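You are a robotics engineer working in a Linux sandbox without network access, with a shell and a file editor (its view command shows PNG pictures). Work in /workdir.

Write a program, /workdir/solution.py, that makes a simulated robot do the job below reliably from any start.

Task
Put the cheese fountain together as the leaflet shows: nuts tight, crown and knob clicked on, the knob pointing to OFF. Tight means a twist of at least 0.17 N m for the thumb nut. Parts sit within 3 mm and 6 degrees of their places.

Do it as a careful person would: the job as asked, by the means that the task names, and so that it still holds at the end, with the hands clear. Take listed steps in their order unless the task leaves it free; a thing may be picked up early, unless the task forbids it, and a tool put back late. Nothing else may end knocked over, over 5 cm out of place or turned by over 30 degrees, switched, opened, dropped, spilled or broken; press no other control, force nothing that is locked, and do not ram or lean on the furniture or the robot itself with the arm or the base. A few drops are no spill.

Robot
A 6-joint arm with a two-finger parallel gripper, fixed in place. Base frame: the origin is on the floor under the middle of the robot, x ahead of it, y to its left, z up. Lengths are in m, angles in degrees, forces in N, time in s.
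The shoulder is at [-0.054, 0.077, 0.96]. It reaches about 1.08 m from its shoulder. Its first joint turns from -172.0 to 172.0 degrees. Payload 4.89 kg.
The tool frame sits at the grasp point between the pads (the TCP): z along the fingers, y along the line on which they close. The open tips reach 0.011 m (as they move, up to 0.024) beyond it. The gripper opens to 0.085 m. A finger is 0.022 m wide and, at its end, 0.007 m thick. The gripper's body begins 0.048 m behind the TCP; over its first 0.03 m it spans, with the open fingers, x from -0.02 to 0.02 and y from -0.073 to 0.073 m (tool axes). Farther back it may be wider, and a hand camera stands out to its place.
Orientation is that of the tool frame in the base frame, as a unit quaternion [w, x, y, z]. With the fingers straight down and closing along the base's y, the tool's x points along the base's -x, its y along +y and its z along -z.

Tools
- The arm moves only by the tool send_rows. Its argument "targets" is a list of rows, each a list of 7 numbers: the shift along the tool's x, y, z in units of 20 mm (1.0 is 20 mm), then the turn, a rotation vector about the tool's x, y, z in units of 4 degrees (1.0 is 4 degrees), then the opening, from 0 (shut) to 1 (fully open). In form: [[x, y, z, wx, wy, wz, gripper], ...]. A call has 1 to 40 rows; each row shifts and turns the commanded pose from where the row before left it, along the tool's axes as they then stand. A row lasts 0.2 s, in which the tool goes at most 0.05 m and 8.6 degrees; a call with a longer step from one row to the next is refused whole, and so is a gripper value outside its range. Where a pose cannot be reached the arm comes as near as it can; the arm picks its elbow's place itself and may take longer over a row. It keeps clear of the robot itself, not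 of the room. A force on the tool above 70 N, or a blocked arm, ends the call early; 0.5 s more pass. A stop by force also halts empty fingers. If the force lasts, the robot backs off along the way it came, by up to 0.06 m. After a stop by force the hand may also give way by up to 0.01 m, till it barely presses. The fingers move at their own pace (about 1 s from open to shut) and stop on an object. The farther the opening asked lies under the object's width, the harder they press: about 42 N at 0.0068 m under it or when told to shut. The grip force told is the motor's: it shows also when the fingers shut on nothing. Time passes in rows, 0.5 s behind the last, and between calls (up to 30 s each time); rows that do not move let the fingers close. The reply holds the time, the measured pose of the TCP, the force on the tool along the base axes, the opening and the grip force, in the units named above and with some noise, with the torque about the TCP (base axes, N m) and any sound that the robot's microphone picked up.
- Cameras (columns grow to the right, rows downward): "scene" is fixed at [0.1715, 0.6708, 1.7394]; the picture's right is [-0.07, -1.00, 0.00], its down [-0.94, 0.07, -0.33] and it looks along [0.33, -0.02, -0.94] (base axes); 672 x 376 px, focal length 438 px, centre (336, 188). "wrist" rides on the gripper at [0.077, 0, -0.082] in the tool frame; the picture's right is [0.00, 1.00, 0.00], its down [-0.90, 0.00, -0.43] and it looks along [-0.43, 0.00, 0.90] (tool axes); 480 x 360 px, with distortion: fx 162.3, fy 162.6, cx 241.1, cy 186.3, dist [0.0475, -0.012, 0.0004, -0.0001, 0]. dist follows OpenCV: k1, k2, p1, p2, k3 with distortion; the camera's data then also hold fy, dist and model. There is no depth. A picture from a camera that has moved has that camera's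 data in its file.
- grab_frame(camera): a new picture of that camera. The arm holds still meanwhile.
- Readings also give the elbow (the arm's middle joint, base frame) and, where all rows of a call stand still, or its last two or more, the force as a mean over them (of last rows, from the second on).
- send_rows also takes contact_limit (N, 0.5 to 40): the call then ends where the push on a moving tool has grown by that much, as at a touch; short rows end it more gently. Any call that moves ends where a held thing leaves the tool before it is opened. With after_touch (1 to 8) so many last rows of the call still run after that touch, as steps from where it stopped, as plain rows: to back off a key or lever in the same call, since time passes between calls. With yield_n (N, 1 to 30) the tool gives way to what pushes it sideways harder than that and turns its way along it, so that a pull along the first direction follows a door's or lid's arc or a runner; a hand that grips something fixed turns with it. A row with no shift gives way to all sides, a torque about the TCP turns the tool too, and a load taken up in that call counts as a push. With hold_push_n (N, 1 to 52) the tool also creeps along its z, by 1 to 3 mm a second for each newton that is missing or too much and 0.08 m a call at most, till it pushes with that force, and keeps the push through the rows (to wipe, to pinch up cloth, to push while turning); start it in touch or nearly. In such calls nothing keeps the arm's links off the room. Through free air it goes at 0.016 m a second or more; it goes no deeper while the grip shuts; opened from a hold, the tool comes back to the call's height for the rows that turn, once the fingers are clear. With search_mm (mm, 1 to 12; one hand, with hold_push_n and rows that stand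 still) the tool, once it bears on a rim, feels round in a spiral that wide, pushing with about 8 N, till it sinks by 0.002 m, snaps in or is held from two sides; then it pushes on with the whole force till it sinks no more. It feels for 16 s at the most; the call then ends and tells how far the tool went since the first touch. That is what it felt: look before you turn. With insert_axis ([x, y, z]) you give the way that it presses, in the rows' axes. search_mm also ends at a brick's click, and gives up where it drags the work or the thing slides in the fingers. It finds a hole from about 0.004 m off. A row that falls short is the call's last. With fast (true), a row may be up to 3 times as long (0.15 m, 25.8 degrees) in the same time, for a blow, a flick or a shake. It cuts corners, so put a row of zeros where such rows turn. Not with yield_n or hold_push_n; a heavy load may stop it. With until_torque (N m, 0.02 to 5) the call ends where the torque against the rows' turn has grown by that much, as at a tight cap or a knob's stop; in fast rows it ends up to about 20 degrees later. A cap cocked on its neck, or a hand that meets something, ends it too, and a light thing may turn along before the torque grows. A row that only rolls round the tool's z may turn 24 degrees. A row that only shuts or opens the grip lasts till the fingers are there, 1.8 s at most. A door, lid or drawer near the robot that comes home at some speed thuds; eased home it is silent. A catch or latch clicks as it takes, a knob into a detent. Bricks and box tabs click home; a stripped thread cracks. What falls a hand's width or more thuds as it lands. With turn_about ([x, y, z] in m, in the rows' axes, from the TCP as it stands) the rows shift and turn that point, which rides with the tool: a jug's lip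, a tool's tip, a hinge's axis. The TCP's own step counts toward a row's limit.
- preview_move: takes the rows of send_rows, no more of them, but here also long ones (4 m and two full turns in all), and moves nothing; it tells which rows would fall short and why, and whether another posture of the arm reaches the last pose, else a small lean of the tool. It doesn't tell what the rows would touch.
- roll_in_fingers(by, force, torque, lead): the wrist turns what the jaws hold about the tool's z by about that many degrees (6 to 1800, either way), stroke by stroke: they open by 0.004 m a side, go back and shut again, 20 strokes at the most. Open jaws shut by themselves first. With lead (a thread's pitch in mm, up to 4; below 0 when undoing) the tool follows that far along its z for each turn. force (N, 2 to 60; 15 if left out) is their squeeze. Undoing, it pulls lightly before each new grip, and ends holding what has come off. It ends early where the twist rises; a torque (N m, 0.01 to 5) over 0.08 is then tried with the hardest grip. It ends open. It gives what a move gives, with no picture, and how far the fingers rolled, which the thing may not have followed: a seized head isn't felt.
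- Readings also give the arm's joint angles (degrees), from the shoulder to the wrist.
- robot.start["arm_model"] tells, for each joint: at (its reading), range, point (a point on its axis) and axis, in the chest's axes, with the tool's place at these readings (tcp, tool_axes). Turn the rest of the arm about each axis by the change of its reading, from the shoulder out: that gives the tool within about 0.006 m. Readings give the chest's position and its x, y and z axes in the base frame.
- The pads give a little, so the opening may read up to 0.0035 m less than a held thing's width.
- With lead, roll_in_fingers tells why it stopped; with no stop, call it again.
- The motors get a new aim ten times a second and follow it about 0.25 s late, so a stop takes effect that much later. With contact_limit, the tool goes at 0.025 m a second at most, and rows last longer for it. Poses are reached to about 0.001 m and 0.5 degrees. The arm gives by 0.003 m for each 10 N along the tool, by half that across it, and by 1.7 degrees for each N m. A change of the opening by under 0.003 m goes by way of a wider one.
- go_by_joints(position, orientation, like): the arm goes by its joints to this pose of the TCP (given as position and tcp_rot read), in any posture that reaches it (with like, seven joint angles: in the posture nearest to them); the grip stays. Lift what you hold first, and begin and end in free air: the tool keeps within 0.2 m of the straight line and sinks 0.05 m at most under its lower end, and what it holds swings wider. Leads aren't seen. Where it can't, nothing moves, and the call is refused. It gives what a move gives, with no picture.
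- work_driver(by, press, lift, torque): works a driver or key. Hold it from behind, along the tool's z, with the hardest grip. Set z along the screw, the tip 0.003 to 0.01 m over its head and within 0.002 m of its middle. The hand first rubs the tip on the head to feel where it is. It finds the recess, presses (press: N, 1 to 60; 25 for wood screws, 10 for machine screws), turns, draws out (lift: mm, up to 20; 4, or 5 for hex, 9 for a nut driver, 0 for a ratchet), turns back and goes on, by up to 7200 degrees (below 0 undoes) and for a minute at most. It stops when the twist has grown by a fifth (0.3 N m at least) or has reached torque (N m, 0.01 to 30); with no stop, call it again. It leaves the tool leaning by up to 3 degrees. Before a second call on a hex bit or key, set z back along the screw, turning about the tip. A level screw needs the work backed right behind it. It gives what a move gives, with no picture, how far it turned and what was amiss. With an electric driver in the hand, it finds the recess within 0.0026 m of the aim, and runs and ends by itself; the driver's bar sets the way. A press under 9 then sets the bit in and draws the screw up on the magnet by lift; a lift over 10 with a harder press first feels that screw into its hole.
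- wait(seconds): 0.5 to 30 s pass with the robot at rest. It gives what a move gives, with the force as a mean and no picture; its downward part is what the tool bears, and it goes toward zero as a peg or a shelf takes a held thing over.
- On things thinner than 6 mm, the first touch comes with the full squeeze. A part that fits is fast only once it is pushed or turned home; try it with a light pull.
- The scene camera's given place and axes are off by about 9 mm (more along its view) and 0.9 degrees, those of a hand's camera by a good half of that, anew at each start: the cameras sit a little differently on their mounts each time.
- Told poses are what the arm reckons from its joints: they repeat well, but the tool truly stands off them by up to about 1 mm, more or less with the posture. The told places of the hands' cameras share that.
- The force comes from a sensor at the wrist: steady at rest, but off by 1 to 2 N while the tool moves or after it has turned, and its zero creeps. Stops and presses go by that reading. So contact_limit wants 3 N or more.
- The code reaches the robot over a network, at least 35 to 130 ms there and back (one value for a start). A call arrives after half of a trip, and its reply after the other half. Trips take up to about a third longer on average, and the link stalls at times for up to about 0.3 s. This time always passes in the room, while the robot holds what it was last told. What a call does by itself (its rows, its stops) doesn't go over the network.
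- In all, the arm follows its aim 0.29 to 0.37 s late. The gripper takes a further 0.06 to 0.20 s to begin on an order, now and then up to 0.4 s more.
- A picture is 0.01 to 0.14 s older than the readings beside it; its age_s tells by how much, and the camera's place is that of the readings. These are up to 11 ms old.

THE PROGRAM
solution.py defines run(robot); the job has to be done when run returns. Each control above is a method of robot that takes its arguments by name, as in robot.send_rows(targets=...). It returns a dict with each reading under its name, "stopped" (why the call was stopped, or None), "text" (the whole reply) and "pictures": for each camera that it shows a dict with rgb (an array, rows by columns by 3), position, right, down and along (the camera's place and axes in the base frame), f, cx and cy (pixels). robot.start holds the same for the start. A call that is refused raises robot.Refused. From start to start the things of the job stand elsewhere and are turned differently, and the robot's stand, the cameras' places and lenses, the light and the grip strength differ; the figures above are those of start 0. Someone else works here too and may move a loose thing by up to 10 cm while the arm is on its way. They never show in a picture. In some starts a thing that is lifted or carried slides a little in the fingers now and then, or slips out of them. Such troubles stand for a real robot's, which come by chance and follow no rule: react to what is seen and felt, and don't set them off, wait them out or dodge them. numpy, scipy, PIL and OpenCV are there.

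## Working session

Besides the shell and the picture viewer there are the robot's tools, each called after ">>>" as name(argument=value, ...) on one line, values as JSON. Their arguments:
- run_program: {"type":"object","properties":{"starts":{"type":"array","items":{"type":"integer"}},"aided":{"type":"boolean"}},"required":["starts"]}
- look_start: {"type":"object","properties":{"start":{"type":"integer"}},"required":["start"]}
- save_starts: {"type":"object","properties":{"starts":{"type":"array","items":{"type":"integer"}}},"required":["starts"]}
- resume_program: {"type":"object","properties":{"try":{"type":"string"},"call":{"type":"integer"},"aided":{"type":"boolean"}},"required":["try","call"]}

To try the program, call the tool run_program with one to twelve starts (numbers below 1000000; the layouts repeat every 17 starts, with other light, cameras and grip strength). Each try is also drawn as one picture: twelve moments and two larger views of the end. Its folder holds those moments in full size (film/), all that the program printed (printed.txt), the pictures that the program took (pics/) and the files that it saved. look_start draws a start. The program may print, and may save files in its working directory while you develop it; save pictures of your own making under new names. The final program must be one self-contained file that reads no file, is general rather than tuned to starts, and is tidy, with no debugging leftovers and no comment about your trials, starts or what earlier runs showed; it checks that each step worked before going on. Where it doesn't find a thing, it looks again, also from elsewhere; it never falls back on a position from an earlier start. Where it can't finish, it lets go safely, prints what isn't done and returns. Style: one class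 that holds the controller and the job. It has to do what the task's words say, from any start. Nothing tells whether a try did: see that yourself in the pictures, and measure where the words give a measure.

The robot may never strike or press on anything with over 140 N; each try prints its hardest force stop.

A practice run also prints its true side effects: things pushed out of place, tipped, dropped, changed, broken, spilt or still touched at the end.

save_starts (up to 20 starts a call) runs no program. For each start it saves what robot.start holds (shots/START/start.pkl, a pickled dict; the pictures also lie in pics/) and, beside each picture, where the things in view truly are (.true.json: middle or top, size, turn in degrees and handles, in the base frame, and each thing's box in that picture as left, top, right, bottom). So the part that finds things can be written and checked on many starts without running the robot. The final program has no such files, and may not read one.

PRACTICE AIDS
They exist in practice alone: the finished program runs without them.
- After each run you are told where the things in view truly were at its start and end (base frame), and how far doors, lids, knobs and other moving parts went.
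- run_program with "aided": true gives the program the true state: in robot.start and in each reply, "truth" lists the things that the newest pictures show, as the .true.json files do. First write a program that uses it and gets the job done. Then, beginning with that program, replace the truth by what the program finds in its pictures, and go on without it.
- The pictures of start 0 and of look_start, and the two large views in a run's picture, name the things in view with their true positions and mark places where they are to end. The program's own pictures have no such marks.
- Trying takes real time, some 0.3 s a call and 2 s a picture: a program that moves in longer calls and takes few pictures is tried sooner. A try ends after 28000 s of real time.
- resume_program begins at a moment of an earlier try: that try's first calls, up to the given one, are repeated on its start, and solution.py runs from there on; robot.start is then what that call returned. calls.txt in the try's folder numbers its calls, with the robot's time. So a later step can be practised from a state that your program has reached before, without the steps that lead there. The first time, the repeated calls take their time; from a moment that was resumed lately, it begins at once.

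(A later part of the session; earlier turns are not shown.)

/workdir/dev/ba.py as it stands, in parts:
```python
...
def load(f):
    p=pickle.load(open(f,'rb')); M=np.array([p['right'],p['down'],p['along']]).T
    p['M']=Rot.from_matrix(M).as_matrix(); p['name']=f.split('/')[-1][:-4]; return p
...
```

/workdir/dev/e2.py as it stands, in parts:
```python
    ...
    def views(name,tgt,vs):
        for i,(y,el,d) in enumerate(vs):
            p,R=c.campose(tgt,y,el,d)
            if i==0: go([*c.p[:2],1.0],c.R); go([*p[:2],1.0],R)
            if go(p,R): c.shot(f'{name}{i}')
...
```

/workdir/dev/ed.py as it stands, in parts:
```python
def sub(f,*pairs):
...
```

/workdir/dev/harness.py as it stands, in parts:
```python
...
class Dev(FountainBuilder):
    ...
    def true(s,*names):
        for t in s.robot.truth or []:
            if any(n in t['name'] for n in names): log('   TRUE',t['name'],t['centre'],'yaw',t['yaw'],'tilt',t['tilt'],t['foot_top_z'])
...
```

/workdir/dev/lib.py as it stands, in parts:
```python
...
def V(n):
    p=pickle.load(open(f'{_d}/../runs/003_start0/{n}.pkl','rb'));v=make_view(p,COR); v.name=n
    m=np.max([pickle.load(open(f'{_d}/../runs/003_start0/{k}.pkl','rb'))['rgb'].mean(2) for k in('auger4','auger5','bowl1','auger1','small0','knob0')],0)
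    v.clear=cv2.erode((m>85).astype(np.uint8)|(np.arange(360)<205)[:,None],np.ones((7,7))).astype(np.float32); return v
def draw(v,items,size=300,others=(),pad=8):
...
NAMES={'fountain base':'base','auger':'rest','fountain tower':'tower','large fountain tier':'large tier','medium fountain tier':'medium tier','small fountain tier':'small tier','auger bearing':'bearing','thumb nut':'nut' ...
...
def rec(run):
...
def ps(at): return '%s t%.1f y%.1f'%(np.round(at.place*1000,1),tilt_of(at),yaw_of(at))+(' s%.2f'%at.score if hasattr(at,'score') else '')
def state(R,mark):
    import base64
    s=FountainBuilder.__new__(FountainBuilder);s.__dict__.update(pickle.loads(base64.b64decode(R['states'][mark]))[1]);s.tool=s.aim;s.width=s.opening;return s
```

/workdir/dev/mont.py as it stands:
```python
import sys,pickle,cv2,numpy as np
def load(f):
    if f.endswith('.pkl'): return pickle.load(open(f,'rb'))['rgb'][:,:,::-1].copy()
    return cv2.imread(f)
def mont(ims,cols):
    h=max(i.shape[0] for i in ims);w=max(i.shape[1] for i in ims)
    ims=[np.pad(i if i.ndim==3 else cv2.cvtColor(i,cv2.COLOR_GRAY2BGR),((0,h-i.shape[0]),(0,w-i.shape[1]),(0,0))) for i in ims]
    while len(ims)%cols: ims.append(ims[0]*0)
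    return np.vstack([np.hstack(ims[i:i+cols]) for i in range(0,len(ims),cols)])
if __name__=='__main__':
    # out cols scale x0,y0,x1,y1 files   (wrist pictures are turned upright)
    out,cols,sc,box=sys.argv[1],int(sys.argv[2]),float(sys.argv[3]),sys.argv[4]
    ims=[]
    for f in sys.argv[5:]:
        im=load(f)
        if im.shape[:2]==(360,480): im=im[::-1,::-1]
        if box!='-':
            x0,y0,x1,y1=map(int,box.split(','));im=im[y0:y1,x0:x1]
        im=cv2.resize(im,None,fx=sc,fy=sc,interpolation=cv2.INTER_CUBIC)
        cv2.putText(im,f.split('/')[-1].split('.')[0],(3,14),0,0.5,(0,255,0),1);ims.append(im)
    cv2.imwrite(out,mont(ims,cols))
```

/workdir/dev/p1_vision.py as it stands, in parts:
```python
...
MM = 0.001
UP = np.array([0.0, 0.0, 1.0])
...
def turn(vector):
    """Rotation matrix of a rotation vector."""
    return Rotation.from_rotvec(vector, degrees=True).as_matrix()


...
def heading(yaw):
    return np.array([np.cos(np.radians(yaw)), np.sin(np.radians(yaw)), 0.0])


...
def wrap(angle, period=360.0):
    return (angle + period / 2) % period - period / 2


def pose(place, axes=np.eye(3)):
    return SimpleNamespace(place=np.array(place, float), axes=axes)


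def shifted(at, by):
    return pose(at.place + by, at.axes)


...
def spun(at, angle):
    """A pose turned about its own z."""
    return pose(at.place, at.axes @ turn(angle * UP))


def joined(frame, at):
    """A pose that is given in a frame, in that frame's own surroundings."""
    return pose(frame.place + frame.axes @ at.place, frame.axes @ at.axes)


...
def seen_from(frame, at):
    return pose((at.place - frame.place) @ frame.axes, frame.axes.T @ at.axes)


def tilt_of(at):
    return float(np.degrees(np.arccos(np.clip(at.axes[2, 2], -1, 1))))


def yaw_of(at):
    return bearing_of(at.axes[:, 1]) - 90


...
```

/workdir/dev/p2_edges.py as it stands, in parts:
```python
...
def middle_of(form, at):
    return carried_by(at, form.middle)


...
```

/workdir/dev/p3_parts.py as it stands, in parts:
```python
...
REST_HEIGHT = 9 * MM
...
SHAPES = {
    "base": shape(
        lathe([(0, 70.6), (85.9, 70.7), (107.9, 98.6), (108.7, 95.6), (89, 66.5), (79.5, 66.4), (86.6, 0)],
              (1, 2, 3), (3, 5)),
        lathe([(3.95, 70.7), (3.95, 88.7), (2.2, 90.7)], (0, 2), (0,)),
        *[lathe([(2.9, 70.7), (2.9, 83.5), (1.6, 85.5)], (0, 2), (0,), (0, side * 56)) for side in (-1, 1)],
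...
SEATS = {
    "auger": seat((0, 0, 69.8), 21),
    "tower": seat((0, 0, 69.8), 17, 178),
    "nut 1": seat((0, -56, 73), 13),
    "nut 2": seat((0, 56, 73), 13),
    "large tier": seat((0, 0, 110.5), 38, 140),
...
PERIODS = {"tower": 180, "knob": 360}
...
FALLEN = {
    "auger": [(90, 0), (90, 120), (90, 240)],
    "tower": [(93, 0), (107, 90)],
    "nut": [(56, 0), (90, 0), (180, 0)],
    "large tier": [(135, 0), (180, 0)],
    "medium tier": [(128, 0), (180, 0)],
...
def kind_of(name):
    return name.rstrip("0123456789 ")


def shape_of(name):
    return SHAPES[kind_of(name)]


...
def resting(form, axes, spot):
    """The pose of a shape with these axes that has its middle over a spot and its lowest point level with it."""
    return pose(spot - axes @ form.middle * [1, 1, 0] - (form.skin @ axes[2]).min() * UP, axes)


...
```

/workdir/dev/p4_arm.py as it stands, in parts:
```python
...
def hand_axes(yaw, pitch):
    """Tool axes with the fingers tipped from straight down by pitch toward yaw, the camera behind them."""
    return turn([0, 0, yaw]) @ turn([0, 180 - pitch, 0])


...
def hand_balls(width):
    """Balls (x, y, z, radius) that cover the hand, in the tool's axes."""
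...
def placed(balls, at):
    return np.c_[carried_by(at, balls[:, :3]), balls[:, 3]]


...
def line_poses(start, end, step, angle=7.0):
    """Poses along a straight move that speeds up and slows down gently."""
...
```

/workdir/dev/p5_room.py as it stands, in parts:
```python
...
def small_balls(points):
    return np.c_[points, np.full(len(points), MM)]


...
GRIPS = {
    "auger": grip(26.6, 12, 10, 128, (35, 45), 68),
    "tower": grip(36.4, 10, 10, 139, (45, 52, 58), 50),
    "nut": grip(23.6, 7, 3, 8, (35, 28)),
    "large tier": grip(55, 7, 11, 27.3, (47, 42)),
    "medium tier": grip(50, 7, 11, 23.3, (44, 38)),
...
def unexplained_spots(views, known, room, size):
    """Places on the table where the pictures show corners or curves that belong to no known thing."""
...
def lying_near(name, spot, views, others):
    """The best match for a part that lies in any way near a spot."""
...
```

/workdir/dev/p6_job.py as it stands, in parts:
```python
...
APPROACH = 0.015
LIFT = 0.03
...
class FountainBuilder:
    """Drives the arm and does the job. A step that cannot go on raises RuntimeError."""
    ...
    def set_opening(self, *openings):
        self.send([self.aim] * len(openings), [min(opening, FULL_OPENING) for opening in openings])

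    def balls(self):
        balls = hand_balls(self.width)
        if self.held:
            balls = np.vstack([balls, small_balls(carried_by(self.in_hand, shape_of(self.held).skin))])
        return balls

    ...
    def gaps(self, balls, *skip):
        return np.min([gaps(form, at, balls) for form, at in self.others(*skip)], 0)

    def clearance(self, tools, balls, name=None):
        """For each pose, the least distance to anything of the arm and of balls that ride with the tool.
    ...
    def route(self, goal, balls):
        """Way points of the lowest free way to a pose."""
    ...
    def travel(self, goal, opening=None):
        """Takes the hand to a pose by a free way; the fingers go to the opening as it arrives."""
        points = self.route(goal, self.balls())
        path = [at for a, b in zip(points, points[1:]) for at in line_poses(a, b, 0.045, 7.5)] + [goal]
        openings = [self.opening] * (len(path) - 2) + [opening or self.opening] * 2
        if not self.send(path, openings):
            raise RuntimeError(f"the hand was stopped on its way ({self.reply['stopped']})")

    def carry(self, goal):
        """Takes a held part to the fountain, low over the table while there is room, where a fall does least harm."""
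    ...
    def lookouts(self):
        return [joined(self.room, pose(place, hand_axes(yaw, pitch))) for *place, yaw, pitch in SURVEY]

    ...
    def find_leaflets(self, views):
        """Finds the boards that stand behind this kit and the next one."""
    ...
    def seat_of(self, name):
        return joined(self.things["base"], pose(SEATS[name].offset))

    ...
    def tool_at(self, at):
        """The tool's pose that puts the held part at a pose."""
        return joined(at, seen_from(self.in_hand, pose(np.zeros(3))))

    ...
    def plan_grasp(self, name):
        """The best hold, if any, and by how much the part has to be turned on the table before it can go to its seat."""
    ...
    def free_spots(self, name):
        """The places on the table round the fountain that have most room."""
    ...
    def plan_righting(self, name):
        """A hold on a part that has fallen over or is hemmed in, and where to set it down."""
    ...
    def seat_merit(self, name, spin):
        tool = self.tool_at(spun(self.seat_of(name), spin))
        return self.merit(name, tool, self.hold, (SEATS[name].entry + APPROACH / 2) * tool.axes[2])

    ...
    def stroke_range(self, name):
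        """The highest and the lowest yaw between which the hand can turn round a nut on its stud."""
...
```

```bash
cd /workdir/dev && cat harness.py x9.py lib.py dry.py D L S build.py ed.py show.py
```

```text
import pickle,base64,re,time,traceback,sys
np.set_printoptions(precision=2,suppress=True,linewidth=200)
STOPON=();LOG=[];REC={'views':{},'fits':[],'states':{}};CALL=[0]
def log(*a): LOG.append(' '.join(str(x) for x in a))
def ps(at): return '%s t%s y%.1f'%(np.round(at.place*1000,1),np.round(np.degrees(at.axes[:2,2]),1),yaw_of(at))+(' s%.2f'%at.score if hasattr(at,'score') else '')
class Spy:
    def __init__(s,r): s.r=r;s.start=r.start;s.Refused=r.Refused;s.truth=None
    def __getattr__(s,n):
        def f(**k):
            o=getattr(s.r,n)(**k);CALL[0]+=1
            fr=sys._getframe(1);names=[]
            while fr and len(names)<4 and fr.f_code.co_name!='run': names.append(fr.f_code.co_name);fr=fr.f_back
            if o.get('truth'): s.truth=o['truth']
            if 'position' in o:
                log('#%d'%CALL[0],'%.0fs'%o['t'],'<'.join(x for x in names if x!='send'),len(k.get('targets',[])),{a:b for a,b in k.items() if a not in('targets','insert_axis')} or '',np.round(np.array(o['position'])*1000,1),'F',o.get('mean force',o['force']),'T',o['wrist_torque'],'w%.1f g%.0f'%(o['grip_width']*1000,o['grasp_force']),(o['stopped'] or '').replace('the force on the tool changed by as much as was asked','CONTACT').split('; the commanded')[0],{a:b for a,b in o.items() if a not in('stopped','text','t','position','tcp_rot','force','mean force','wrist_torque','grip_width','grasp_force','joint angles','truth','pictures','elbow','chest position','chest axes') and 'joints allow' not in a and 'stopped' not in a} or '')
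                REC.setdefault('text',{})[CALL[0]]=o['text']
            elif n=='grab_frame':
                REC.setdefault('truth',{})[CALL[0]]=o.get('truth')
            return o
        return f
_make_view=make_view
def make_view(p,*a):
    v=_make_view(p,*a);v.call=CALL[0];flush(10);LIVE.append(v);return v
LIVE=[]
def flush(keep=0):
    while len(LIVE)>(keep if CALL[0]<22 else 0):
        v=LIVE.pop(0);REC['views'][v.call]={k:(cv2.imencode('.png',x)[1] if k=='rgb' else cv2.imencode('.png',(x*255).astype(np.uint8))[1] if k=='clear' else x) for k,x in v.__dict__.items() if k not in('tone','grain')}
_fit=fit
def fit(form,at,views,*a,**k):
    r=_fit(form,at,views,*a,**k);who=sys._getframe(1).f_code.co_name
    kind=[n for n,f in SHAPES.items() if f is form]+['base']*(who=='see_fountain')
    if kind and who not in('search','find_upright','settled','<listcomp>','<genexpr>'):
        REC['fits'].append((kind[0],r.place,r.axes,[v.call for v in views],r.score,who));log('   fit',who,kind[0],[v.call for v in views],ps(r),'d',np.round((r.place-at.place)*1000,1))
    return r
KEEP=('aim','opening','correction','things','room','held','hold','in_hand','stood','snapped','done','extra')
class Dev(FountainBuilder):
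    def __init__(s,robot,state=None):
        super().__init__(Spy(robot));s.extra={}
        if state:
            n,d=pickle.loads(base64.b64decode(state));s.__dict__.update(d);CALL[0]=n
    def mark(s,name):
        REC['states'][name]=base64.b64encode(pickle.dumps((CALL[0],{k:getattr(s,k) for k in KEEP if hasattr(s,k)}))).decode();log('== MARK',name,CALL[0])
    def tell(s,name):
        s.true({'large tier':'large','medium tier':'medium','small tier':'small'}.get(name,kind_of(name)),'fountain base')
    def true(s,*names):
        for t in s.robot.truth or []:
            if any(n in t['name'] for n in names): log('   TRUE',t['name'],t['centre'],'yaw',t['yaw'],'tilt',t['tilt'],t['foot_top_z'])
    def report(s,name,e):
        log('ERROR',name,e);print(name,e)
        if not isinstance(e,RuntimeError): log(traceback.format_exc())
        s.look();make_view(s.robot.grab_frame(camera='scene')['pictures']['scene']);s.tell(name);s.mark('error%d'%CALL[0])
        if any(w in str(e) for w in STOPON): raise KeyboardInterrupt(str(e))
    def see_held(s,v):
        a=s.in_hand;super().see_held(v);d=(s.in_hand.place-a.place)*1000;r=turn_vector(s.in_hand.axes@a.axes.T)
        if np.linalg.norm(d)>1.6 or np.linalg.norm(r)>2.5: log('SLID',s.held,v.call,np.round(d,1),np.round(r,1));s.tell(s.held)
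    def look(s,*a):
        v=super().look(*a);v.drift=np.r_[(s.tool.place-s.aim.place)*1000,turn_vector(s.tool.axes@s.aim.axes.T)];return v
    def send(s,*a,**k):
        y=yaw_of(s.aim);r=super().send(*a,**k)
        if 'until_torque' in k and (not r or s.opening==0): log('TWIST',k['until_torque'],'firm' if s.opening==0 else 'light','turned %.0f'%wrap(y-yaw_of(s.tool)),'free' if r else 'STOP','g%.0f'%s.reply['grasp_force'],'Tz',s.reply['wrist_torque'][2],[t['yaw'] for t in s.robot.truth or [] if t['name']=='thumb nut' and np.linalg.norm(t['centre']-s.tool.place)<.04])
        return r
    def let_go(s):
        log('LETGO',s.held,np.round(((s.part().place-s.seat_of(s.held).place)@turn(yaw_of(s.tool)*UP))*1000,1));super().let_go()
    def mount(s,name):
        s.mark('before '+name);r=super().mount(name);s.tell(name)
        if name in s.things: log('CHECK',name,r,'%.0fs'%s.reply['t'],ps(seen_from(s.seat_of(name),s.things[name])))
        return r
def run(robot):
    d=Dev(robot,STATE)
    try: experiment(d)
    except BaseException: log(traceback.format_exc());print(traceback.format_exc()[-200:])
    d.mark('end')
    open('log.txt','w').write('\n'.join(LOG)+'\n')
    flush();import resource;open('log.txt','a').write('MEM %d CPU %d\n'%(resource.getrusage(0).ru_maxrss/1000,time.process_time()))
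    pickle.dump(REC,open('rec.pkl','wb'))
STOPON=('nowhere','draw tight')
def experiment(s):
    s.survey()
    for n,a in s.things.items(): log(n,ps(a))
    for name in SEATS:
        if not s.mount(name): break
    s.stand_back();s.travel(s.lookouts()[0])
import glob,os,pickle,sys,time,json
_d=os.path.dirname(os.path.abspath(__file__))
for _f in sorted(glob.glob(_d+'/p[0-9]_*.py')): exec(compile(open(_f).read(),_f,'exec'))
from mont import mont
np.set_printoptions(precision=2,suppress=True,linewidth=200)
COR=np.array([-4.95,2.05,-3.5,-0.03,0.30,-0.60])
def V(n):
    p=pickle.load(open(f'{_d}/../runs/003_start0/{n}.pkl','rb'));v=make_view(p,COR); v.name=n
    m=np.max([pickle.load(open(f'{_d}/../runs/003_start0/{k}.pkl','rb'))['rgb'].mean(2) for k in('auger4','auger5','bowl1','auger1','small0','knob0')],0)
    v.clear=cv2.erode((m>85).astype(np.uint8)|(np.arange(360)<205)[:,None],np.ones((7,7))).astype(np.float32); return v
def draw(v,items,size=300,others=(),pad=8):
    px=np.vstack([edges_in_view(f,a,v,others)[1] for f,a in items])
    if not len(px): return np.zeros((size,size,3),np.uint8)
    c=(px.max(0)+px.min(0))/2; h=(px.max(0)-px.min(0)).max()/2+pad; s=size/2/h
    if v.rgb.shape[0]==360: s=-s
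    A=np.array([[s,0,size/2-s*c[0]],[0,s,size/2-s*c[1]]])
    im=cv2.warpAffine((255*(v.rgb[:,:,::-1]/255)**0.7).astype(np.uint8),A,(size,size),flags=cv2.INTER_CUBIC)
    for q in px@A[:,:2].T+A[:,2]: cv2.circle(im,tuple(int(x*16) for x in q),12,(0,255,0),-1,cv2.LINE_AA,4)
    cv2.putText(im,getattr(v,'name',''),(2,12),0,0.4,(0,255,255),1)
    return im
def fitshape(make,x0,at,views,slack,sd=2.0,its=6):
    "fit shape parameters together with the pose"
    x=np.array(x0,float); offsets=np.arange(-6,6.01,0.25); n=len(x)
    from scipy.spatial import cKDTree
    at=fit(make(x),at,views,slack)
    for width in [1.5,1.0]+[0.7]*its:
        S,L=[],[]
        for v in views:
            pts,px,al=edges_in_view(make(x),at,v,getattr(v,'others',()))
            if len(pts)<4: continue
            s,ac=edge_profiles(v,px,al,offsets); cols=[]
            for i in range(n):
                xx=x.copy();xx[i]+=0.2
                _,p2,a2=edges_in_view(make(xx),at,v,spacing=0.2); d,j=cKDTree(np.c_[p2,a2*5]).query(np.c_[px,al*5])
                cols.append(np.where(d<1,((p2[j]-px)*ac).sum(1)/0.2,0))
            for m in [a*MM for a in np.eye(3)]+[np.cross(np.radians(a),pts-at.place) for a in np.eye(3)]:
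                cols.append(((project(v,pts+0.1*m)-px)*ac).sum(1)*10)
            S.append(s);L.append(np.stack(cols,1))
        S=np.vstack(S);L=np.vstack(L);ch=np.zeros(n+6);st=np.r_[np.full(n,1/sd**2),1/np.maximum(slack,1e-3)**2]
        for _ in range(15):
            pull=S*np.exp(-0.5*((offsets-(L@ch)[:,None])/width)**2);m=pull.sum(1)+1e-9;W=L.T*m/(m+8*width)
            ch=np.linalg.solve(W@L+np.diag(st),W@(pull@offsets/m)-st*np.r_[x-x0,np.zeros(6)])
        x+=ch[:n];at=pose(at.place+ch[n:n+3]*MM,turn(ch[n+3:])@at.axes)
    at.score=match(make(x),at,views)
    return x,at
NAMES={'fountain base':'base','auger':'rest','fountain tower':'tower','large fountain tier':'large tier','medium fountain tier':'medium tier','small fountain tier':'small tier','auger bearing':'bearing','thumb nut':'nut','fountain crown':'crown','heat knob':'knob','hot dip cup':'cup','mild dip cup':'cup'}
def survey(s):
    D=pickle.load(open(f'{_d}/../runs/005_start{s}/survey.pkl','rb'));vs=[];T={}
    for p,pl,ax,tr in D:
        v=make_view(p);v.tool=pose(pl,ax);mask_hand(v,v.tool,0.085,0.009);vs.append(v)
        for t in tr:
            if t['name'] in NAMES and t['centre'] not in [x['centre'] for x in T.setdefault(NAMES[t['name']],[])]: T[NAMES[t['name']]].append(t)
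    c=calibrate(vs)
    for v in vs: correct_view(v,c);mask_hand(v,v.tool,0.085,0.003)
    return vs,T,c
def rec(run):
    d=glob.glob(f'{_d}/../runs/'+run+('' if '_' in run else '*'))[0];R=pickle.load(open(d+'/rec.pkl','rb'))
    class Lazy(dict):
      def __getitem__(D,c):
        x=dict.__getitem__(D,c)
        v=SimpleNamespace(**{'carried':[],**x});v.rgb=cv2.imdecode(v.rgb,1);v.clear=cv2.imdecode(v.clear,0).astype(np.float32)/255;v.name=str(c)
        v.tone=cv2.GaussianBlur(np.log(v.rgb.astype(np.float32) + 40), (0, 0), 0.6)
        v.carried=[(next(f for f in SHAPES.values() if f.lathes and f.lathes[0].profile.shape==o.lathes[0].profile.shape and np.allclose(f.lathes[0].profile,o.lathes[0].profile,atol=.002)),a) for o,a in v.carried if any(f.lathes and f.lathes[0].profile.shape==o.lathes[0].profile.shape and np.allclose(f.lathes[0].profile,o.lathes[0].profile,atol=.002) for f in SHAPES.values())]
        return v
    R['views']=Lazy(R['views'])
    return R
def ps(at): return '%s t%.1f y%.1f'%(np.round(at.place*1000,1),tilt_of(at),yaw_of(at))+(' s%.2f'%at.score if hasattr(at,'score') else '')
def state(R,mark):
    import base64
    s=FountainBuilder.__new__(FountainBuilder);s.__dict__.update(pickle.loads(base64.b64decode(R['states'][mark]))[1]);s.tool=s.aim;s.width=s.opening;return s
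from lib import *
def layout(st):
    T=json.load(open(f'../shots/{st}/pics/000_scene.true.json'))['things']
    s=FountainBuilder.__new__(FountainBuilder);s.things={};s.held=None;s.done=[];s.width=s.opening=.085;n=0
    for t in T:
        k=NAMES.get(t['name'])
        if not k or k=='cup': continue
        at=pose([*t['centre'][:2],.74],turn((t['yaw']+90)*UP))
        if k=='base': at=s.room=shifted(at,0.0245*at.axes[:,0])
        if k=='nut': n+=1;k='nut %d'%n
        s.things[k]=at
        if k=='rest': s.things['auger']=shifted(at,REST_HEIGHT*UP)
    for i,(u,v) in enumerate([(-183,-350),(-97,-355),(-6,-347),(83,-352)]): s.things['cup %d'%i]=joined(s.room,pose([u*MM,v*MM,0]))
    s.aim=s.tool=joined(s.room,pose([-.16,0,.25],hand_axes(150,0)))
    return s
if __name__=='__main__':
  for st in map(int,sys.argv[1:]):
    s=layout(st);out=[];t0=time.time()
    def go(g):
        b=s.balls();P=s.route(g,b);s.aim=s.tool=g
        return s.clearance([at for a, b in zip(P, P[1:]) for at in line_poses(a, b, 0.015, 6)],b).min()*1000
    for name in SEATS:
        try:
          while 1:
            how=GRIPS[kind_of(name)];stand=name;stage='grasp'
            h,spin=s.plan_grasp(name);stood=s.things[name];g=joined(stood,h);yaw=yaw_of(g);pitch=round(180-tilt_of(g));s.width=how.opening
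            c0=s.clearance([g],hand_balls(how.opening),[stand],False).min()*1000;stage='way'
            c1=go(shifted(g,how.rise*UP))
            s.held,s.in_hand,s.width=name,seen_from(g,stood),how.width;l=s.things.pop(stand)
            s.aim=s.tool=shifted(g,LIFT*UP)
            if not spin: break
            stage='spin';at=pose(stood.place,turn(spin*UP)@stood.axes);c2=go(s.tool_at(shifted(at,LIFT*UP)));s.held=None;s.things[name]=at;out.append('SPIN%d(%d,%d|%.0f,%.0f)'%(spin,wrap(yaw-yaw_of(s.room)),pitch,c0,c2))
          stage='mount';sp=s.plan_mounting(name);at=s.seat_of(name);g=s.tool_at(joined(at,pose([0,0,0],turn(sp*UP))));stage='carry'
          c2=go(shifted(g,(SEATS[name].entry+APPROACH)*UP));c3=s.clearance([g],hand_balls(how.opening)).min()*1000
          s.things[name]=at;x='' if 'nut' not in name else ' R%d'%-np.diff(s.stroke_range(name))[0]
          if min(c0,c1,c2,c3)<7.5 or x or name in PERIODS: out.append('%s(%d>%d,%d|%.0f,%.0f,%.0f,%.0f%s)'%(name[:2],wrap(yaw-yaw_of(s.room)),wrap(yaw_of(g)-yaw_of(s.room)),pitch,c0,c1,c2,c3,x))
        except RuntimeError as e: out.append('%s FAIL %s'%(name,stage))
        s.held=None;s.things[name]=s.seat_of(name);s.done.append(name)
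    print(st,*out,'%.0fs'%(time.time()-t0))
#!/bin/bash
cd /workdir/dev; export OMP_NUM_THREADS=1 OPENBLAS_NUM_THREADS=1; (python3 dry.py 0 1 2 3 4 5 6 7 8 > /tmp/a.txt 2>&1 &  python3 dry.py 9 10 11 12 13 14 15 16 > /tmp/b.txt 2>&1; wait); cat /tmp/a.txt /tmp/b.txt | cut -c1-330
#!/bin/bash
# L run [from-pattern [to-pattern]]
d=/workdir/runs/$1; [ -d $d ] || d=$(ls -d /workdir/runs/$1* | head -1)
sed -e 's/<experiment//; s/  */ /g; s/\[ /[/g; s/ \]/]/g; s/, /,/g; s/contact_limit/cl/; s/stopped in row/row/' $d/log.txt | if [ -n "$2" ]; then sed -n "/$2/,/${3:-NOEND}/p"; else cat; fi | cut -c1-${W:-200}
#!/bin/bash
for d in /workdir/runs/$1_*; do echo "-- $(basename $d)"; W=${W:-110} /workdir/dev/L $(basename $d) | grep -E "^(${2:-ERROR|SLID|TWIST|CHECK})"; done
# build.py experiment.py [run mark]
import sys,glob,pickle,base64,os
os.chdir(os.path.dirname(os.path.abspath(__file__)))
src=''.join(open(f).read() for f in sorted(glob.glob('p[0-9]_*.py')))
if len(sys.argv)>1:
    st=None
    if len(sys.argv)>2:
        d=glob.glob('../runs/'+sys.argv[2]+('' if '_' in sys.argv[2] else '*'))[0];st=pickle.load(open(d+'/rec.pkl','rb'))['states'][sys.argv[3]];print('resume',d[8:],'call',pickle.loads(base64.b64decode(st))[0])
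    src+=open('harness.py').read()+'STATE=%r\n'%st+open(sys.argv[1]).read()
compile(src,'solution.py','exec');open('../solution.py','w').write(src)
def sub(f,*pairs):
    s=open(f).read()
    for a,b in pairs:
        if isinstance(a,tuple):
            i=s.index(a[0]);j=s.index(a[1],i) if a[1] else len(s);s=s[:i]+b+s[j:]
        else:
            assert s.count(a)==1,(f,a,s.count(a));s=s.replace(a,b)
    open(f,'w').write(s)
# show.py run size cols call[:kind] ...   (no kind: whole picture)
from lib import *
R=rec(sys.argv[1]);size=int(sys.argv[2]);ims=[]
for a in sys.argv[4:]:
    c,*k=a.split(':');v=R['views'][int(c)]
    if k:
        it=[]
        for kk in k:
            f=[f for f in R['fits'] if f[0].startswith(kk) and int(c) in f[3]][-1];it.append((SHAPES[f[0]],pose(f[1],f[2])))
        ims.append(draw(v,it,size))
    else:
        im=(255*(v.rgb[:,:,::-1]/255)**0.8).astype(np.uint8)
        if im.shape[0]==360: im=im[::-1,::-1]
        im=cv2.resize(im,None,fx=size/im.shape[0],fy=size/im.shape[0],interpolation=cv2.INTER_CUBIC);cv2.putText(im,c,(3,14),0,0.5,(0,255,255),1);ims.append(im)
cv2.imwrite(_d+'/../v/a.png' if '_d' in dir() else '/workdir/v/a.png',mont(ims,int(sys.argv[3])))
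```

View /workdir/start0/pics/000_scene.png

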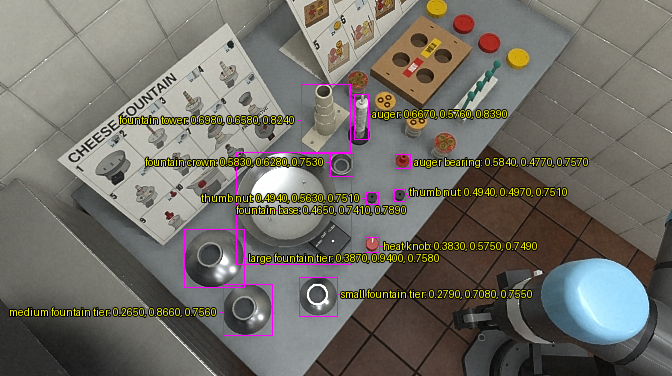

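```bash
cd /workdir/dev && ls ../shots | tr '\n' ' '; python3 -c "
import json
T=json.load(open('../shots/0/pics/000_scene.true.json'))['things']
for t in T: print(t['name'],t['centre'],t['yaw'],t.get('size'))
"; ls ../runs
```

```text
0 1 10 11 12 13 14 15 16 2 3 4 5 6 7 8 9 fountain base [0.465, 0.741, 0.789] -45.0 [0.218, 0.267, 0.098]
auger [0.667, 0.576, 0.839] -48.0 [0.027, 0.027, 0.181]
fountain tower [0.698, 0.658, 0.824] -42.0 [0.14, 0.054, 0.168]
large fountain tier [0.387, 0.94, 0.758] -45.0 [0.136, 0.136, 0.037]
medium fountain tier [0.265, 0.866, 0.756] -44.0 [0.108, 0.108, 0.033]
small fountain tier [0.279, 0.708, 0.755] -46.0 [0.084, 0.084, 0.03]
auger bearing [0.584, 0.477, 0.757] 8.0 [0.035, 0.033, 0.034]
thumb nut [0.494, 0.497, 0.751] 20.0 [0.025, 0.025, 0.022]
thumb nut [0.494, 0.563, 0.751] 146.0 [0.025, 0.025, 0.022]
fountain crown [0.583, 0.628, 0.753] -60.0 [0.057, 0.057, 0.026]
heat knob [0.383, 0.575, 0.749] -103.0 [0.03, 0.03, 0.018]
002_start0
003_start0
004_start0
005_start1
005_start10
005_start14
005_start15
005_start16
005_start3
005_start5
005_start8
006_start0
007_start0
008_start0
009_start0
010_start0
011_start0
012_start0
013_start0
014_start0
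015_start1
015_start14
015_start2
015_start3
016_start3
017_start10
017_start4
017_start5
018_start11
018_start12
018_start13
018_start17
018_start18
018_start2
018_start20
018_start25
018_start32
018_start6
018_start7
018_start9
```

```bash
cd /workdir/dev && cat > dry.py <<'EOF'
from lib import *
LEAF={1:(275,86,0),2:(253,53,0),3:(231,53,0),4:(282,77,0),5:(232,71,0),6:(289,80,0),7:(246,38,0),8:(293,54,0),10:(240,107,6),12:(258,70,0),13:(294,83,0),14:(268,-16,-8),15:(297,75,0),16:(258,76,0)}
def layout(st):
    T=json.load(open(f'../shots/{st}/pics/000_scene.true.json'))['things']
    s=FountainBuilder.__new__(FountainBuilder);s.things={};s.held=None;s.done=[];s.width=s.opening=.085;n=0
    for t in T:
        k=NAMES.get(t['name'])
        if not k or k=='cup': continue
        at=pose([*t['centre'][:2],.74],turn((t['yaw']+90)*UP))
        if k=='base': at=s.room=shifted(at,0.0245*at.axes[:,0])
        if k=='nut': n+=1;k='nut %d'%n
        s.things[k]=at
        if k=='rest': s.things['auger']=shifted(at,REST_HEIGHT*UP)
    for i,(u,v) in enumerate([(-183,-350),(-97,-355),(-6,-347),(83,-352)]): s.things['cup %d'%i]=joined(s.room,pose([u*MM,v*MM,0]))
    u,v,y=LEAF.get(st,(240,60,0))
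    s.things['leaflet 1']=joined(s.room,pose([(u-96.5)*MM,v*MM,0],turn(y*UP)));s.things['leaflet 2']=joined(s.room,pose([.14,-.53,0]))
    s.aim=s.tool=joined(s.room,pose([-.16,0,.25],hand_axes(150,0)))
    s.rooms=[]
    def travel(g,opening=None):
        b=s.balls();P=s.route(g,b);s.aim=s.tool=g
        s.rooms.append(s.clearance([at for a, b in zip(P, P[1:]) for at in line_poses(a, b, 0.015, 6)],b).min()*1000)
        if opening: s.width=s.opening=opening
        return s.rooms[-1]
    s.travel=travel
    return s
if __name__=='__main__':
  for st in map(int,sys.argv[1:]):
    s=layout(st);out=[];t0=time.time();go=s.travel
    P=s.lookouts();out.append('survey %.0f'%(s.clearance([at for a, b in zip(P, P[1:]) for at in line_poses(a, b, 0.015, 6)],s.balls()).min()*1000))
    for name in SEATS:
        try:
          while 1:
            stage='grasp'
            h,spin=s.plan_grasp(name)
            if not h: raise RuntimeError
            stood=s.things[name];g=joined(stood,h);yaw=yaw_of(g);pitch=round(180-tilt_of(g))
            c0=s.clearance([g],hand_balls(h.opening),name).min()*1000;stage='way'
            c1=go(joined(g,pose(h.back)),h.opening)
            s.held,s.hold,s.in_hand,s.width=name,h,seen_from(g,stood),h.width;l=s.things.pop(name)
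            s.aim=s.tool=shifted(g,LIFT*UP)
            if not spin: break
            stage='spin';at=spun(stood,spin);c2=go(s.tool_at(shifted(at,LIFT*UP)));s.aim=s.tool=joined(s.tool_at(at),pose(h.back));s.held=None;s.things[name]=at;out.append('SPIN%d(%d,%d|%.0f,%.0f)'%(spin,wrap(yaw-yaw_of(s.room)),pitch,c0,c2))
          stage='mount';sp=max(range(0, 360, PERIODS.get(name, 6)), key=lambda spin: s.seat_merit(name, spin))
          if s.seat_merit(name,sp)==-np.inf: raise RuntimeError
          at=s.seat_of(name);g=s.tool_at(spun(at,sp));stage='carry';s.rooms=[]
          s.carry(shifted(g,(SEATS[name].entry+APPROACH)*UP));c2=min(s.rooms);c3=s.clearance([g],hand_balls(h.opening)).min()*1000
          s.aim=s.tool=shifted(g,GRIPS[kind_of(name)].rise*UP);s.width=h.opening;s.held=None
          s.things[name]=at;x='' if 'nut' not in name else ' R%d'%-np.diff(s.stroke_range(name))[0]
          if min(c0,c1,c2,c3)<7.5 or x or name in PERIODS: out.append('%s(%d>%d,%d|%.0f,%.0f,%.0f,%.0f%s)'%(name[:2],wrap(yaw-yaw_of(s.room)),wrap(yaw_of(g)-yaw_of(s.room)),pitch,c0,c1,c2,c3,x))
        except RuntimeError as e: out.append('%s FAIL %s'%(name,stage))
        s.held=None;s.things[name]=s.seat_of(name);s.done.append(name)
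    try:
        s.rooms=[];s.aim=s.tool=shifted(s.aim,.05*UP)
        for k in (1,2,3):
            for at in s.lookouts()[:7]: go(shifted(at, 0.02 * heading(137 * k)),.085)
        out.append('round %.0f'%min(s.rooms))
    except RuntimeError: out.append('ROUND FAIL %d'%len(s.rooms))
    print(st,*out,'%.0fs'%(time.time()-t0))
EOF
time ./D
```

```text
0 survey 50 to(9>6,45|50,25,16,16) nu(5>30,35|6,22,10,5 R96) nu(5>-30,35|6,8,10,5 R57) be(-13>18,22|20,20,15,4) kn(-28>30,12|6,22,9,5) round 32 14s
1 survey 58 to(42>-24,45|50,21,16,16) nu(-1>30,35|6,21,10,5 R117) nu(11>-30,35|6,6,10,5 R84) be(-5>12,22|21,19,15,4) kn(-61>30,12|2,11,8,5) round 32 15s
2 survey 50 to(-48>54,45|50,20,16,16) nu(-35>29,35|6,12,10,5 R90) nu(0>-30,35|6,9,10,5 R54) be(-1>12,22|21,22,15,4) kn(23>-6,12|6,20,12,6) round 31 15s
3 survey 50 to(26>-54,45|20,21,6,16) nu(-12>30,35|6,6,10,5 R96) nu(22>-30,35|6,5,10,5 R57) be(5>17,22|21,21,15,4) kn(41>-18,12|6,21,12,6) round 32 14s
4 survey 58 to(6>12,45|50,25,16,16) nu(29>30,35|6,21,10,5 R96) nu(8>-30,35|6,7,10,5 R57) be(13>17,22|21,20,15,4) kn(29>12,12|6,21,12,6) round 32 14s
5 survey 50 to(-30>36,45|29,23,5,16) nu(9>30,35|6,21,10,5 R141) nu(10>-30,35|6,9,10,5 R102) be(-4>12,22|21,22,15,4) kn(4>0,12|6,21,12,6) round 32 18s
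6 survey 58 to(-10>24,45|50,25,16,16) nu(28>30,35|6,31,10,5 R93) nu(13>-30,35|6,7,10,5 R54) be(5>18,22|21,23,15,4) kn(-98>30,12|6,22,10,5) round 32 13s
7 survey 50 to(-24>42,45|48,20,16,16) nu(14>30,35|6,3,10,5 R96) nu(11>-30,35|6,10,10,5 R57) be(6>18,22|21,21,15,4) kn(-50>30,12|6,22,10,5) round 32 14s
8 survey 58 to(-38>36,45|51,22,16,16) nu(14>30,35|6,21,10,5 R78) nu(5>-30,35|6,6,10,5 R57) be(2>6,22|21,21,15,4) kn(-62>30,12|6,21,10,5) round 32 13s
9 survey 50 to(-10>24,45|50,25,4,16) nu(24>30,35|6,21,10,5 R117) nu(7>-30,35|6,7,10,5 R84) be(-9>12,22|21,16,15,4) kn(-25>30,12|6,21,10,5) round 32 15s
10 survey 50 to(-40>60,45|50,21,16,16) nu(27>29,35|6,-1,10,5 R93) nu(8>-30,35|6,8,10,5 R48) be(22>17,22|21,21,15,4) kn(94>-30,12|6,20,10,5) round 33 13s
11 survey 50 to(32>-24,45|50,25,16,16) nu(13>30,35|6,21,10,5 R96) nu(16>-30,35|6,5,10,5 R75) be(-9>12,22|21,24,15,4) kn(-156>30,12|6,20,10,5) round 32 13s
12 survey 50 to(13>0,45|51,20,8,16) nu(-6>29,35|6,21,10,5 R117) nu(-1>-30,35|6,10,10,5 R87) be(-5>12,22|21,24,15,4) kn(-61>29,12|6,21,9,5) round 33 15s
13 survey 58 to(21>-12,45|50,20,16,16) nu(14>30,35|6,22,10,5 R117) nu(3>-30,35|6,9,10,5 R84) be(-34>11,22|21,18,15,4) kn(1>12,12|6,20,12,6) round 32 15s
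14 survey 51 to(-31>60,45|46,25,16,16) nu(28>29,35|6,18,10,5 R135) nu(46>-30,35|6,5,10,5 R81) be(2>18,22|21,22,15,4) kn(-93>30,12|6,20,10,5) round 32 15s
15 survey 58 to(2>6,45|51,25,16,16) nu(10>30,35|6,20,10,5 R117) nu(-1>-30,35|6,8,10,5 R84) be(1>11,22|21,24,15,4) kn(-1>18,12|6,20,12,6) round 32 14s
16 survey 50 to(-23>42,45|51,25,16,16) nu(8>29,35|6,21,10,5 R144) nu(16>-30,35|6,8,10,5 R105) sm(14>18,35|20,14,-0,11) be(31>17,22|20,18,15,4) kn(132>-30,12|6,20,10,5) round 32 15s
real	2m12.657s
user	3m50.425s
sys	0m0.414s
```

```bash
cd /workdir/dev && export OMP_NUM_THREADS=1 && python3 - <<'EOF'
from ed import sub
sub('p6_job.py',('''        """Takes the hand to a pose by a free way; the fingers go to the opening as it arrives."""
''','''        """Takes the hand to a pose by a free way; the fingers narrow before it sets out or widen as it arrives."""
        if opening and opening < self.opening:
            self.set_opening(opening)
'''))
sub('dry.py',('''        b=s.balls();P=s.route''','''        if opening and opening<s.opening: s.width=s.opening=opening
        b=s.balls();P=s.route'''),('s.width=h.opening;s.held=None','s.width=s.opening=h.opening;s.held=None'))
from dry import *
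s=layout(16)
at=s.things['small tier']
for up in (0,.01,.02,.03,.04,.05):
    b=placed(small_balls(SHAPES['small tier'].skin),shifted(at,up*UP))
    print(up,{n:round(gaps(shape_of(n),a,b).min()*1000,1) for n,a in s.things.items() if n!='small tier' and gaps(shape_of(n),a,b).min()<.02})
for n,a in s.things.items(): print(n,np.round(seen_from(s.room,a).place*1000))
EOF
```

```text
0 {'base': np.float64(-0.1)}
0.01 {'base': np.float64(-0.1)}
0.02 {'base': np.float64(-0.1)}
0.03 {'base': np.float64(-0.1)}
0.04 {'base': np.float64(0.4)}
0.05 {'base': np.float64(10.4)}
base [0. 0. 0.]
rest [ -58. -278.    0.]
auger [ -58. -278.    9.]
tower [ 115. -257.    0.]
large tier [ 36. 207.   0.]
medium tier [-149.  231.    0.]
small tier [-200.   23.    0.]
bearing [  40. -168.    0.]
nut 1 [-135. -162.    0.]
nut 2 [-196. -127.    0.]
crown [ -54. -189.    0.]
knob [-146. -247.    0.]
cup 0 [-183. -350.    0.]
cup 1 [ -97. -355.    0.]
cup 2 [  -6. -347.    0.]
cup 3 [  83. -352.    0.]
leaflet 1 [162.  76.   0.]
leaflet 2 [ 140. -530.    0.]
```

View /workdir/shots/16/pics/000_scene.png

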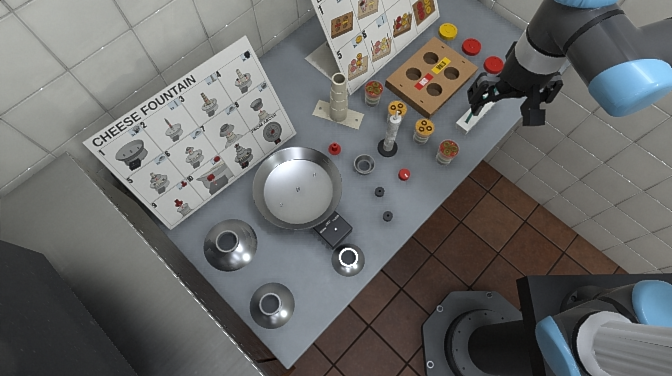

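```bash
cd /workdir/dev && export OMP_NUM_THREADS=1 && cat > m19.py <<'EOF'
from lib import *
R=rec('017_start5');print(list(R['states']));V=R['views'];ks=sorted(V)
print([k for k in ks if k>1380])
R2=rec('015_start3');print(list(R2['states']),[k for k in sorted(R2['views'])][-30:])
R2=rec('016_start3');print(list(R2['states']),[k for k in sorted(R2['views'])][-30:])
EOF
python3 m19.py
```

```text
['before auger', 'before tower', 'before nut 1', 'error344', 'error559', 'error751', 'before nut 2', 'error948', 'error1163', 'error1355', 'before large tier', 'before medium tier', 'before small tier', 'error1402', 'error1420', 'error1438', 'before crown', 'before bearing', 'before knob', 'error1561', 'end']
[1381, 1383, 1386, 1391, 1393, 1395, 1399, 1401, 1402, 1406, 1408, 1410, 1412, 1414, 1416, 1418, 1419, 1420, 1424, 1426, 1428, 1430, 1432, 1434, 1436, 1437, 1438, 1440, 1442, 1446, 1448, 1451, 1456, 1458, 1460, 1464, 1466, 1468, 1474, 1476, 1478, 1482, 1484, 1486, 1560, 1561, 1562, 1564, 1570, 1572, 1574, 1576, 1578, 1580, 1582, 1584, 1586, 1590, 1592, 1594, 1601]
['survey', 'auger held', 'auger over', 'auger', 'tower held', 'tower over', 'tower', 'nut 1 held', 'nut 1 over', 'nut 1', 'nut 2 held', 'nut 2 over', 'nut 2', 'large tier held', 'large tier over', 'large tier', 'medium tier held', 'medium tier over', 'medium tier', 'small tier held', 'small tier over', 'small tier', 'crown held', 'crown error0', 'crown error1', 'crown error2', 'bearing error0', 'bearing error1', 'bearing error2', 'knob held', 'knob over', 'knob', 'end'] [219, 221, 223, 225, 227, 229, 231, 233, 235, 237, 238, 242, 244, 246, 248, 250, 252, 254, 256, 258, 260, 262, 263, 267, 269, 272, 274, 276, 289, 292]
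['end'] [154, 156, 158, 160, 162]
```

```bash
cd /workdir/dev && export OMP_NUM_THREADS=1 && cat > m19.py <<'EOF'
from lib import *
def test(run,mark,calls,name,drop=()):
    R=rec(run);V=R['views'];s=state(R,mark);views=[V[k] for k in calls]
    s.things.pop(name,None)
    for n in drop: s.things.pop(n,None)
    s.find_leaflets(views)
    tn={'small tier':'small','bearing':'bearing'}[name]
    print(run,{(tuple(t['centre']),t['tilt']) for k in calls for t in R['truth'].get(k) or [] if tn in t['name']})
    form,others=shape_of(name),s.others();t0=time.time()
    spots=unexplained_spots(views,others,s.room,form.size);print('spots %.0fs'%(time.time()-t0))
    ims=[]
    for spot in spots:
        t0=time.time();g=lying_near(name,spot,views,others);print(np.round(spot*1000),ps(g),np.round(middle_of(form,g)*1000),'%.0fs'%(time.time()-t0))
        ims+=[draw(v,[(form,g)],150) for v in (views[0],views[1],views[4])]
    return ims
ims=test('017_start5','error1420',[1406,1408,1410,1412,1414,1416,1418],'small tier')
ims+=test('017_start5','end',[1570,1572,1574,1576,1578,1580,1582],'small tier')
ims+=test('015_start3','bearing error1',[250,252,254,256,258,260,262],'bearing')
cv2.imwrite('/workdir/v/a.png',mont(ims,9))
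EOF
time python3 m19.py
```

```text
017_start5 {((0.371, 0.498, 0.771), 116)}
spots 0s
[369. 497. 740.] [373.8 484.6 777.2] t115.7 y-255.6 s0.43 [371. 498. 771.] 3s
[415. 494. 740.] [387.5 486.4 775.8] t113.6 y-254.0 s0.16 [384. 500. 770.] 3s
[ 53. 738. 740.] [ 21.2 741.2 780. ] t130.9 y73.0 s0.17 [ 24. 752. 770.] 1s
[585. 296. 740.] [573.8 267.2 741.1] t11.0 y-0.5 s0.20 [576. 266. 756.] 1s
[646. 251. 740.] [679.4 235.  777. ] t119.9 y-137.7 s0.15 [670. 226. 770.] 2s
[651. 371. 740.] [683.1 395.  772.7] t167.3 y0.1 s0.20 [680. 395. 758.] 2s
017_start5 {((0.372, 0.465, 0.755), 180)}
spots 0s
[391. 455. 740.] [372.4 465.4 770.7] t177.5 y0.0 s0.57 [372. 465. 756.] 3s
[482. 311. 740.] [474.8 295.8 771. ] t162.5 y-0.4 s0.21 [474. 300. 757.] 2s
[379. 500. 740.] [372.4 465.5 770.6] t178.2 y0.0 s0.57 [372. 465. 756.] 3s
[345. 450. 740.] [372.4 465.4 770.7] t177.6 y0.0 s0.57 [372. 465. 756.] 3s
[642. 247. 740.] [651.4 214.8 776. ] t109.9 y27.5 s0.16 [664. 221. 771.] 1s
[333. 330. 740.] [330.7 332.1 778. ] t121.6 y-184.0 s0.15 [318. 333. 770.] 1sTraceback (most recent call last):
  File "/workdir/dev/m19.py", line 18, in <module>
    ims+=test('015_start3','bearing error1',[250,252,254,256,258,260,262],'bearing')
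         ~~~~^^^^^^^^^^^^^^^^^^^^^^^^^^^^^^^^^^^^^^^^^^^^^^^^^^^^^^^^^^^^^^^^^^^^^^^
  File "/workdir/dev/m19.py", line 6, in test
    s.find_leaflets(views)
    ~~~~~~~~~~~~~~~^^^^^^^
  File "/workdir/dev/p6_job.py", line 210, in find_leaflets
    at = best_of(search(form, spun(at, yaw), views, 0.11, 1, self.others())[0] for yaw in range(-12, 13, 3))
  File "/workdir/dev/p2_edges.py", line 248, in best_of
    return max(fits, key=lambda one: one.score)
  File "/workdir/dev/p6_job.py", line 210, in <genexpr>
    at = best_of(search(form, spun(at, yaw), views, 0.11, 1, self.others())[0] for yaw in range(-12, 13, 3))
                                                             ~~~~~~~~~~~^^
  File "/workdir/dev/p6_job.py", line 87, in others
    return [(shape_of(name), at) for name, at in self.things.items() if name not in skip]
             ~~~~~~~~^^^^^^
  File "/workdir/dev/p3_parts.py", line 103, in shape_of
    return SHAPES[kind_of(name)]
           ~~~~~~^^^^^^^^^^^^^^^
KeyError: 'empty rest'

real	0m58.164s
user	0m56.839s
sys	0m0.225s
```

```bash
cd /workdir/dev && export OMP_NUM_THREADS=1 && sed -i '/^ims=test/d; /^ims+=test(.017/d' m19.py && sed -i "s/^ims+=test('015_start3','bearing error1',\[250,252,254,256,258,260,262\],'bearing')/ims=test('015_start3','bearing error1',[250,252,254,256,258,260,262],'bearing',['empty rest'])/" m19.py && (python3 m19.py > /tmp/a.txt 2>&1 &
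cat > m20.py <<'EOF'
from dry import *
for name in SEATS:
    if name=='nut 2': continue
    for tilt,spin in FALLEN[kind_of(name)]:
        out=[];t0=time.time()
        for yaw in (0,90,180,270) if tilt<180 else (0,):
            s=layout(5)
            for n in SEATS:
                if n==name: break
                s.things[n]=s.seat_of(n);s.done.append(n)
            del s.things[name]
            spot=s.free_spots(name)[0]
            s.things[name]=at=resting(shape_of(name),turn(yaw*UP)@turn([0,tilt,0])@turn(spin*UP),spot)
            try:
                one,goal=s.plan_righting(name)
                out.append('w%.0f p%.0f>%.0f t%.0f'%(one.width*1000,180-tilt_of(joined(at,one)),180-tilt_of(joined(goal,one)),tilt_of(goal)))
            except RuntimeError as e: out.append('FAIL')
        print(name,tilt,spin,out,'%.0fs'%(time.time()-t0),flush=True)
EOF
timeout 560 python3 m20.py; wait); cat /tmp/a.txt; sed -n '/def plan_setting_down/,/def plan_righting/p' p6_job.py
```

```text
auger 90 0 ['w27 p18>72 t0', 'w27 p18>72 t0', 'w27 p18>72 t0', 'w27 p18>72 t0'] 11s
auger 90 120 ['w27 p18>72 t0', 'w27 p18>72 t0', 'w27 p18>72 t0', 'w27 p18>72 t0'] 12s
auger 90 240 ['w27 p18>72 t0', 'w27 p18>72 t0', 'w27 p18>72 t0', 'w27 p18>72 t0'] 12s
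tower 93 0 ['w46 p15>73 t5', 'w46 p15>73 t5', 'w46 p15>78 t0', 'w46 p15>78 t0'] 21s
tower 107 90 ['w41 p35>72 t0', 'w46 p35>72 t0', 'w46 p37>72 t0', 'w46 p37>72 t0'] 25s
nut 1 56 0 ['w24 p8>48 t0', 'w24 p8>48 t0', 'w24 p2>54 t0', 'w24 p8>48 t0'] 6s
nut 1 90 0 ['w24 p42>48 t0', 'w24 p18>47 t25', 'w24 p30>60 t0', 'w24 p30>60 t0'] 5s
nut 1 180 0 ['w24 p66>44 t70'] 4s
large tier 135 0 ['w2 p27>76 t35', 'w2 p8>85 t50', 'w2 p41>85 t30', 'w55 p39>76 t20'] 14s
large tier 180 0 ['w2 p61>79 t40'] 6s
medium tier 128 0 ['w2 p27>69 t35', 'w2 p24>68 t40', 'w2 p40>74 t30', 'w50 p32>76 t20'] 16s
medium tier 180 0 ['w2 p55>80 t45'] 6s
small tier 118 0 ['w45 p36>69 t15', 'w45 p25>61 t35', 'w45 p36>75 t15', 'w45 p46>72 t0'] 15s
small tier 180 0 ['w2 p51>74 t55'] 7s
crown 77 0 ['w57 p29>48 t0', 'w57 p36>48 t0', 'w57 p25>66 t0', 'w57 p23>54 t0'] 8s
crown 180 0 ['w44 p48>67 t65'] 7s
bearing 58 0 ['w15 p4>54 t0', 'w15 p4>54 t0', 'w15 p8>66 t0', 'w15 p4>54 t0'] 15s
bearing 113 0 ['w35 p41>62 t10', 'w35 p31>49 t35', 'w35 p26>60 t30', 'w35 p47>61 t5'] 6s
bearing 180 0 ['w35 p54>61 t65'] 5s
knob 90 0 ['w29 p30>60 t0', 'w29 p32>45 t15', 'w29 p17>63 t15', 'w29 p30>60 t0'] 5s
knob 180 0 ['w29 p48>62 t70'] 4s
015_start3 {((0.412, 0.482, 0.753), 112)}
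spots 0s
[421. 493. 741.] [425.1 488.3 760.3] t111.7 y-157.1 s0.48 [410. 482. 754.] 2s
[646. 678. 741.] [651.5 651.9 742.3] t39.2 y-227.1 s0.29 [644. 660. 755.] 2s
[343. 387. 741.] [323.1 382.1 741. ] t7.2 y-0.1 s0.22 [323. 384. 758.] 1s
[101. 839. 741.] [128.  822.4 751.5] t58.6 y-226.2 s0.14 [118. 833. 760.] 1s
[410. 426. 741.] [434.4 414.  740.1] t8.9 y0.3 s0.15 [437. 415. 757.] 1s
[852. 530. 741.] [825.9 518.5 752.5] t67.1 y-31.5 s0.20 [839. 510. 759.] 2s
    def plan_setting_down(self, name, one, least):
        """A free place for a part in a hold, as near to upright as the hand can get it; None if there is none."""
        form, spots = shape_of(name), self.free_spots(name)
        for tilt in range(least, least + 16, 5):
            plans = []
            for spot, yaw in product(spots, range(0, 360, 20)):
                at = resting(form, turn(yaw * UP) @ leaning(one, tilt), spot + RELEASE_HEIGHT * UP)
                room = self.gaps(small_balls(carried_by(at, form.skin)), name).min()
                if room > 0.015:
                    plans.append((self.merit(name, joined(at, one), one) + 100 * min(room, 0.06), at))
            merit, at = max(plans, key=lambda plan: plan[0], default=(-np.inf, None))
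            if merit > -np.inf:
                return at
        return None

    def plan_righting(self, name):
```

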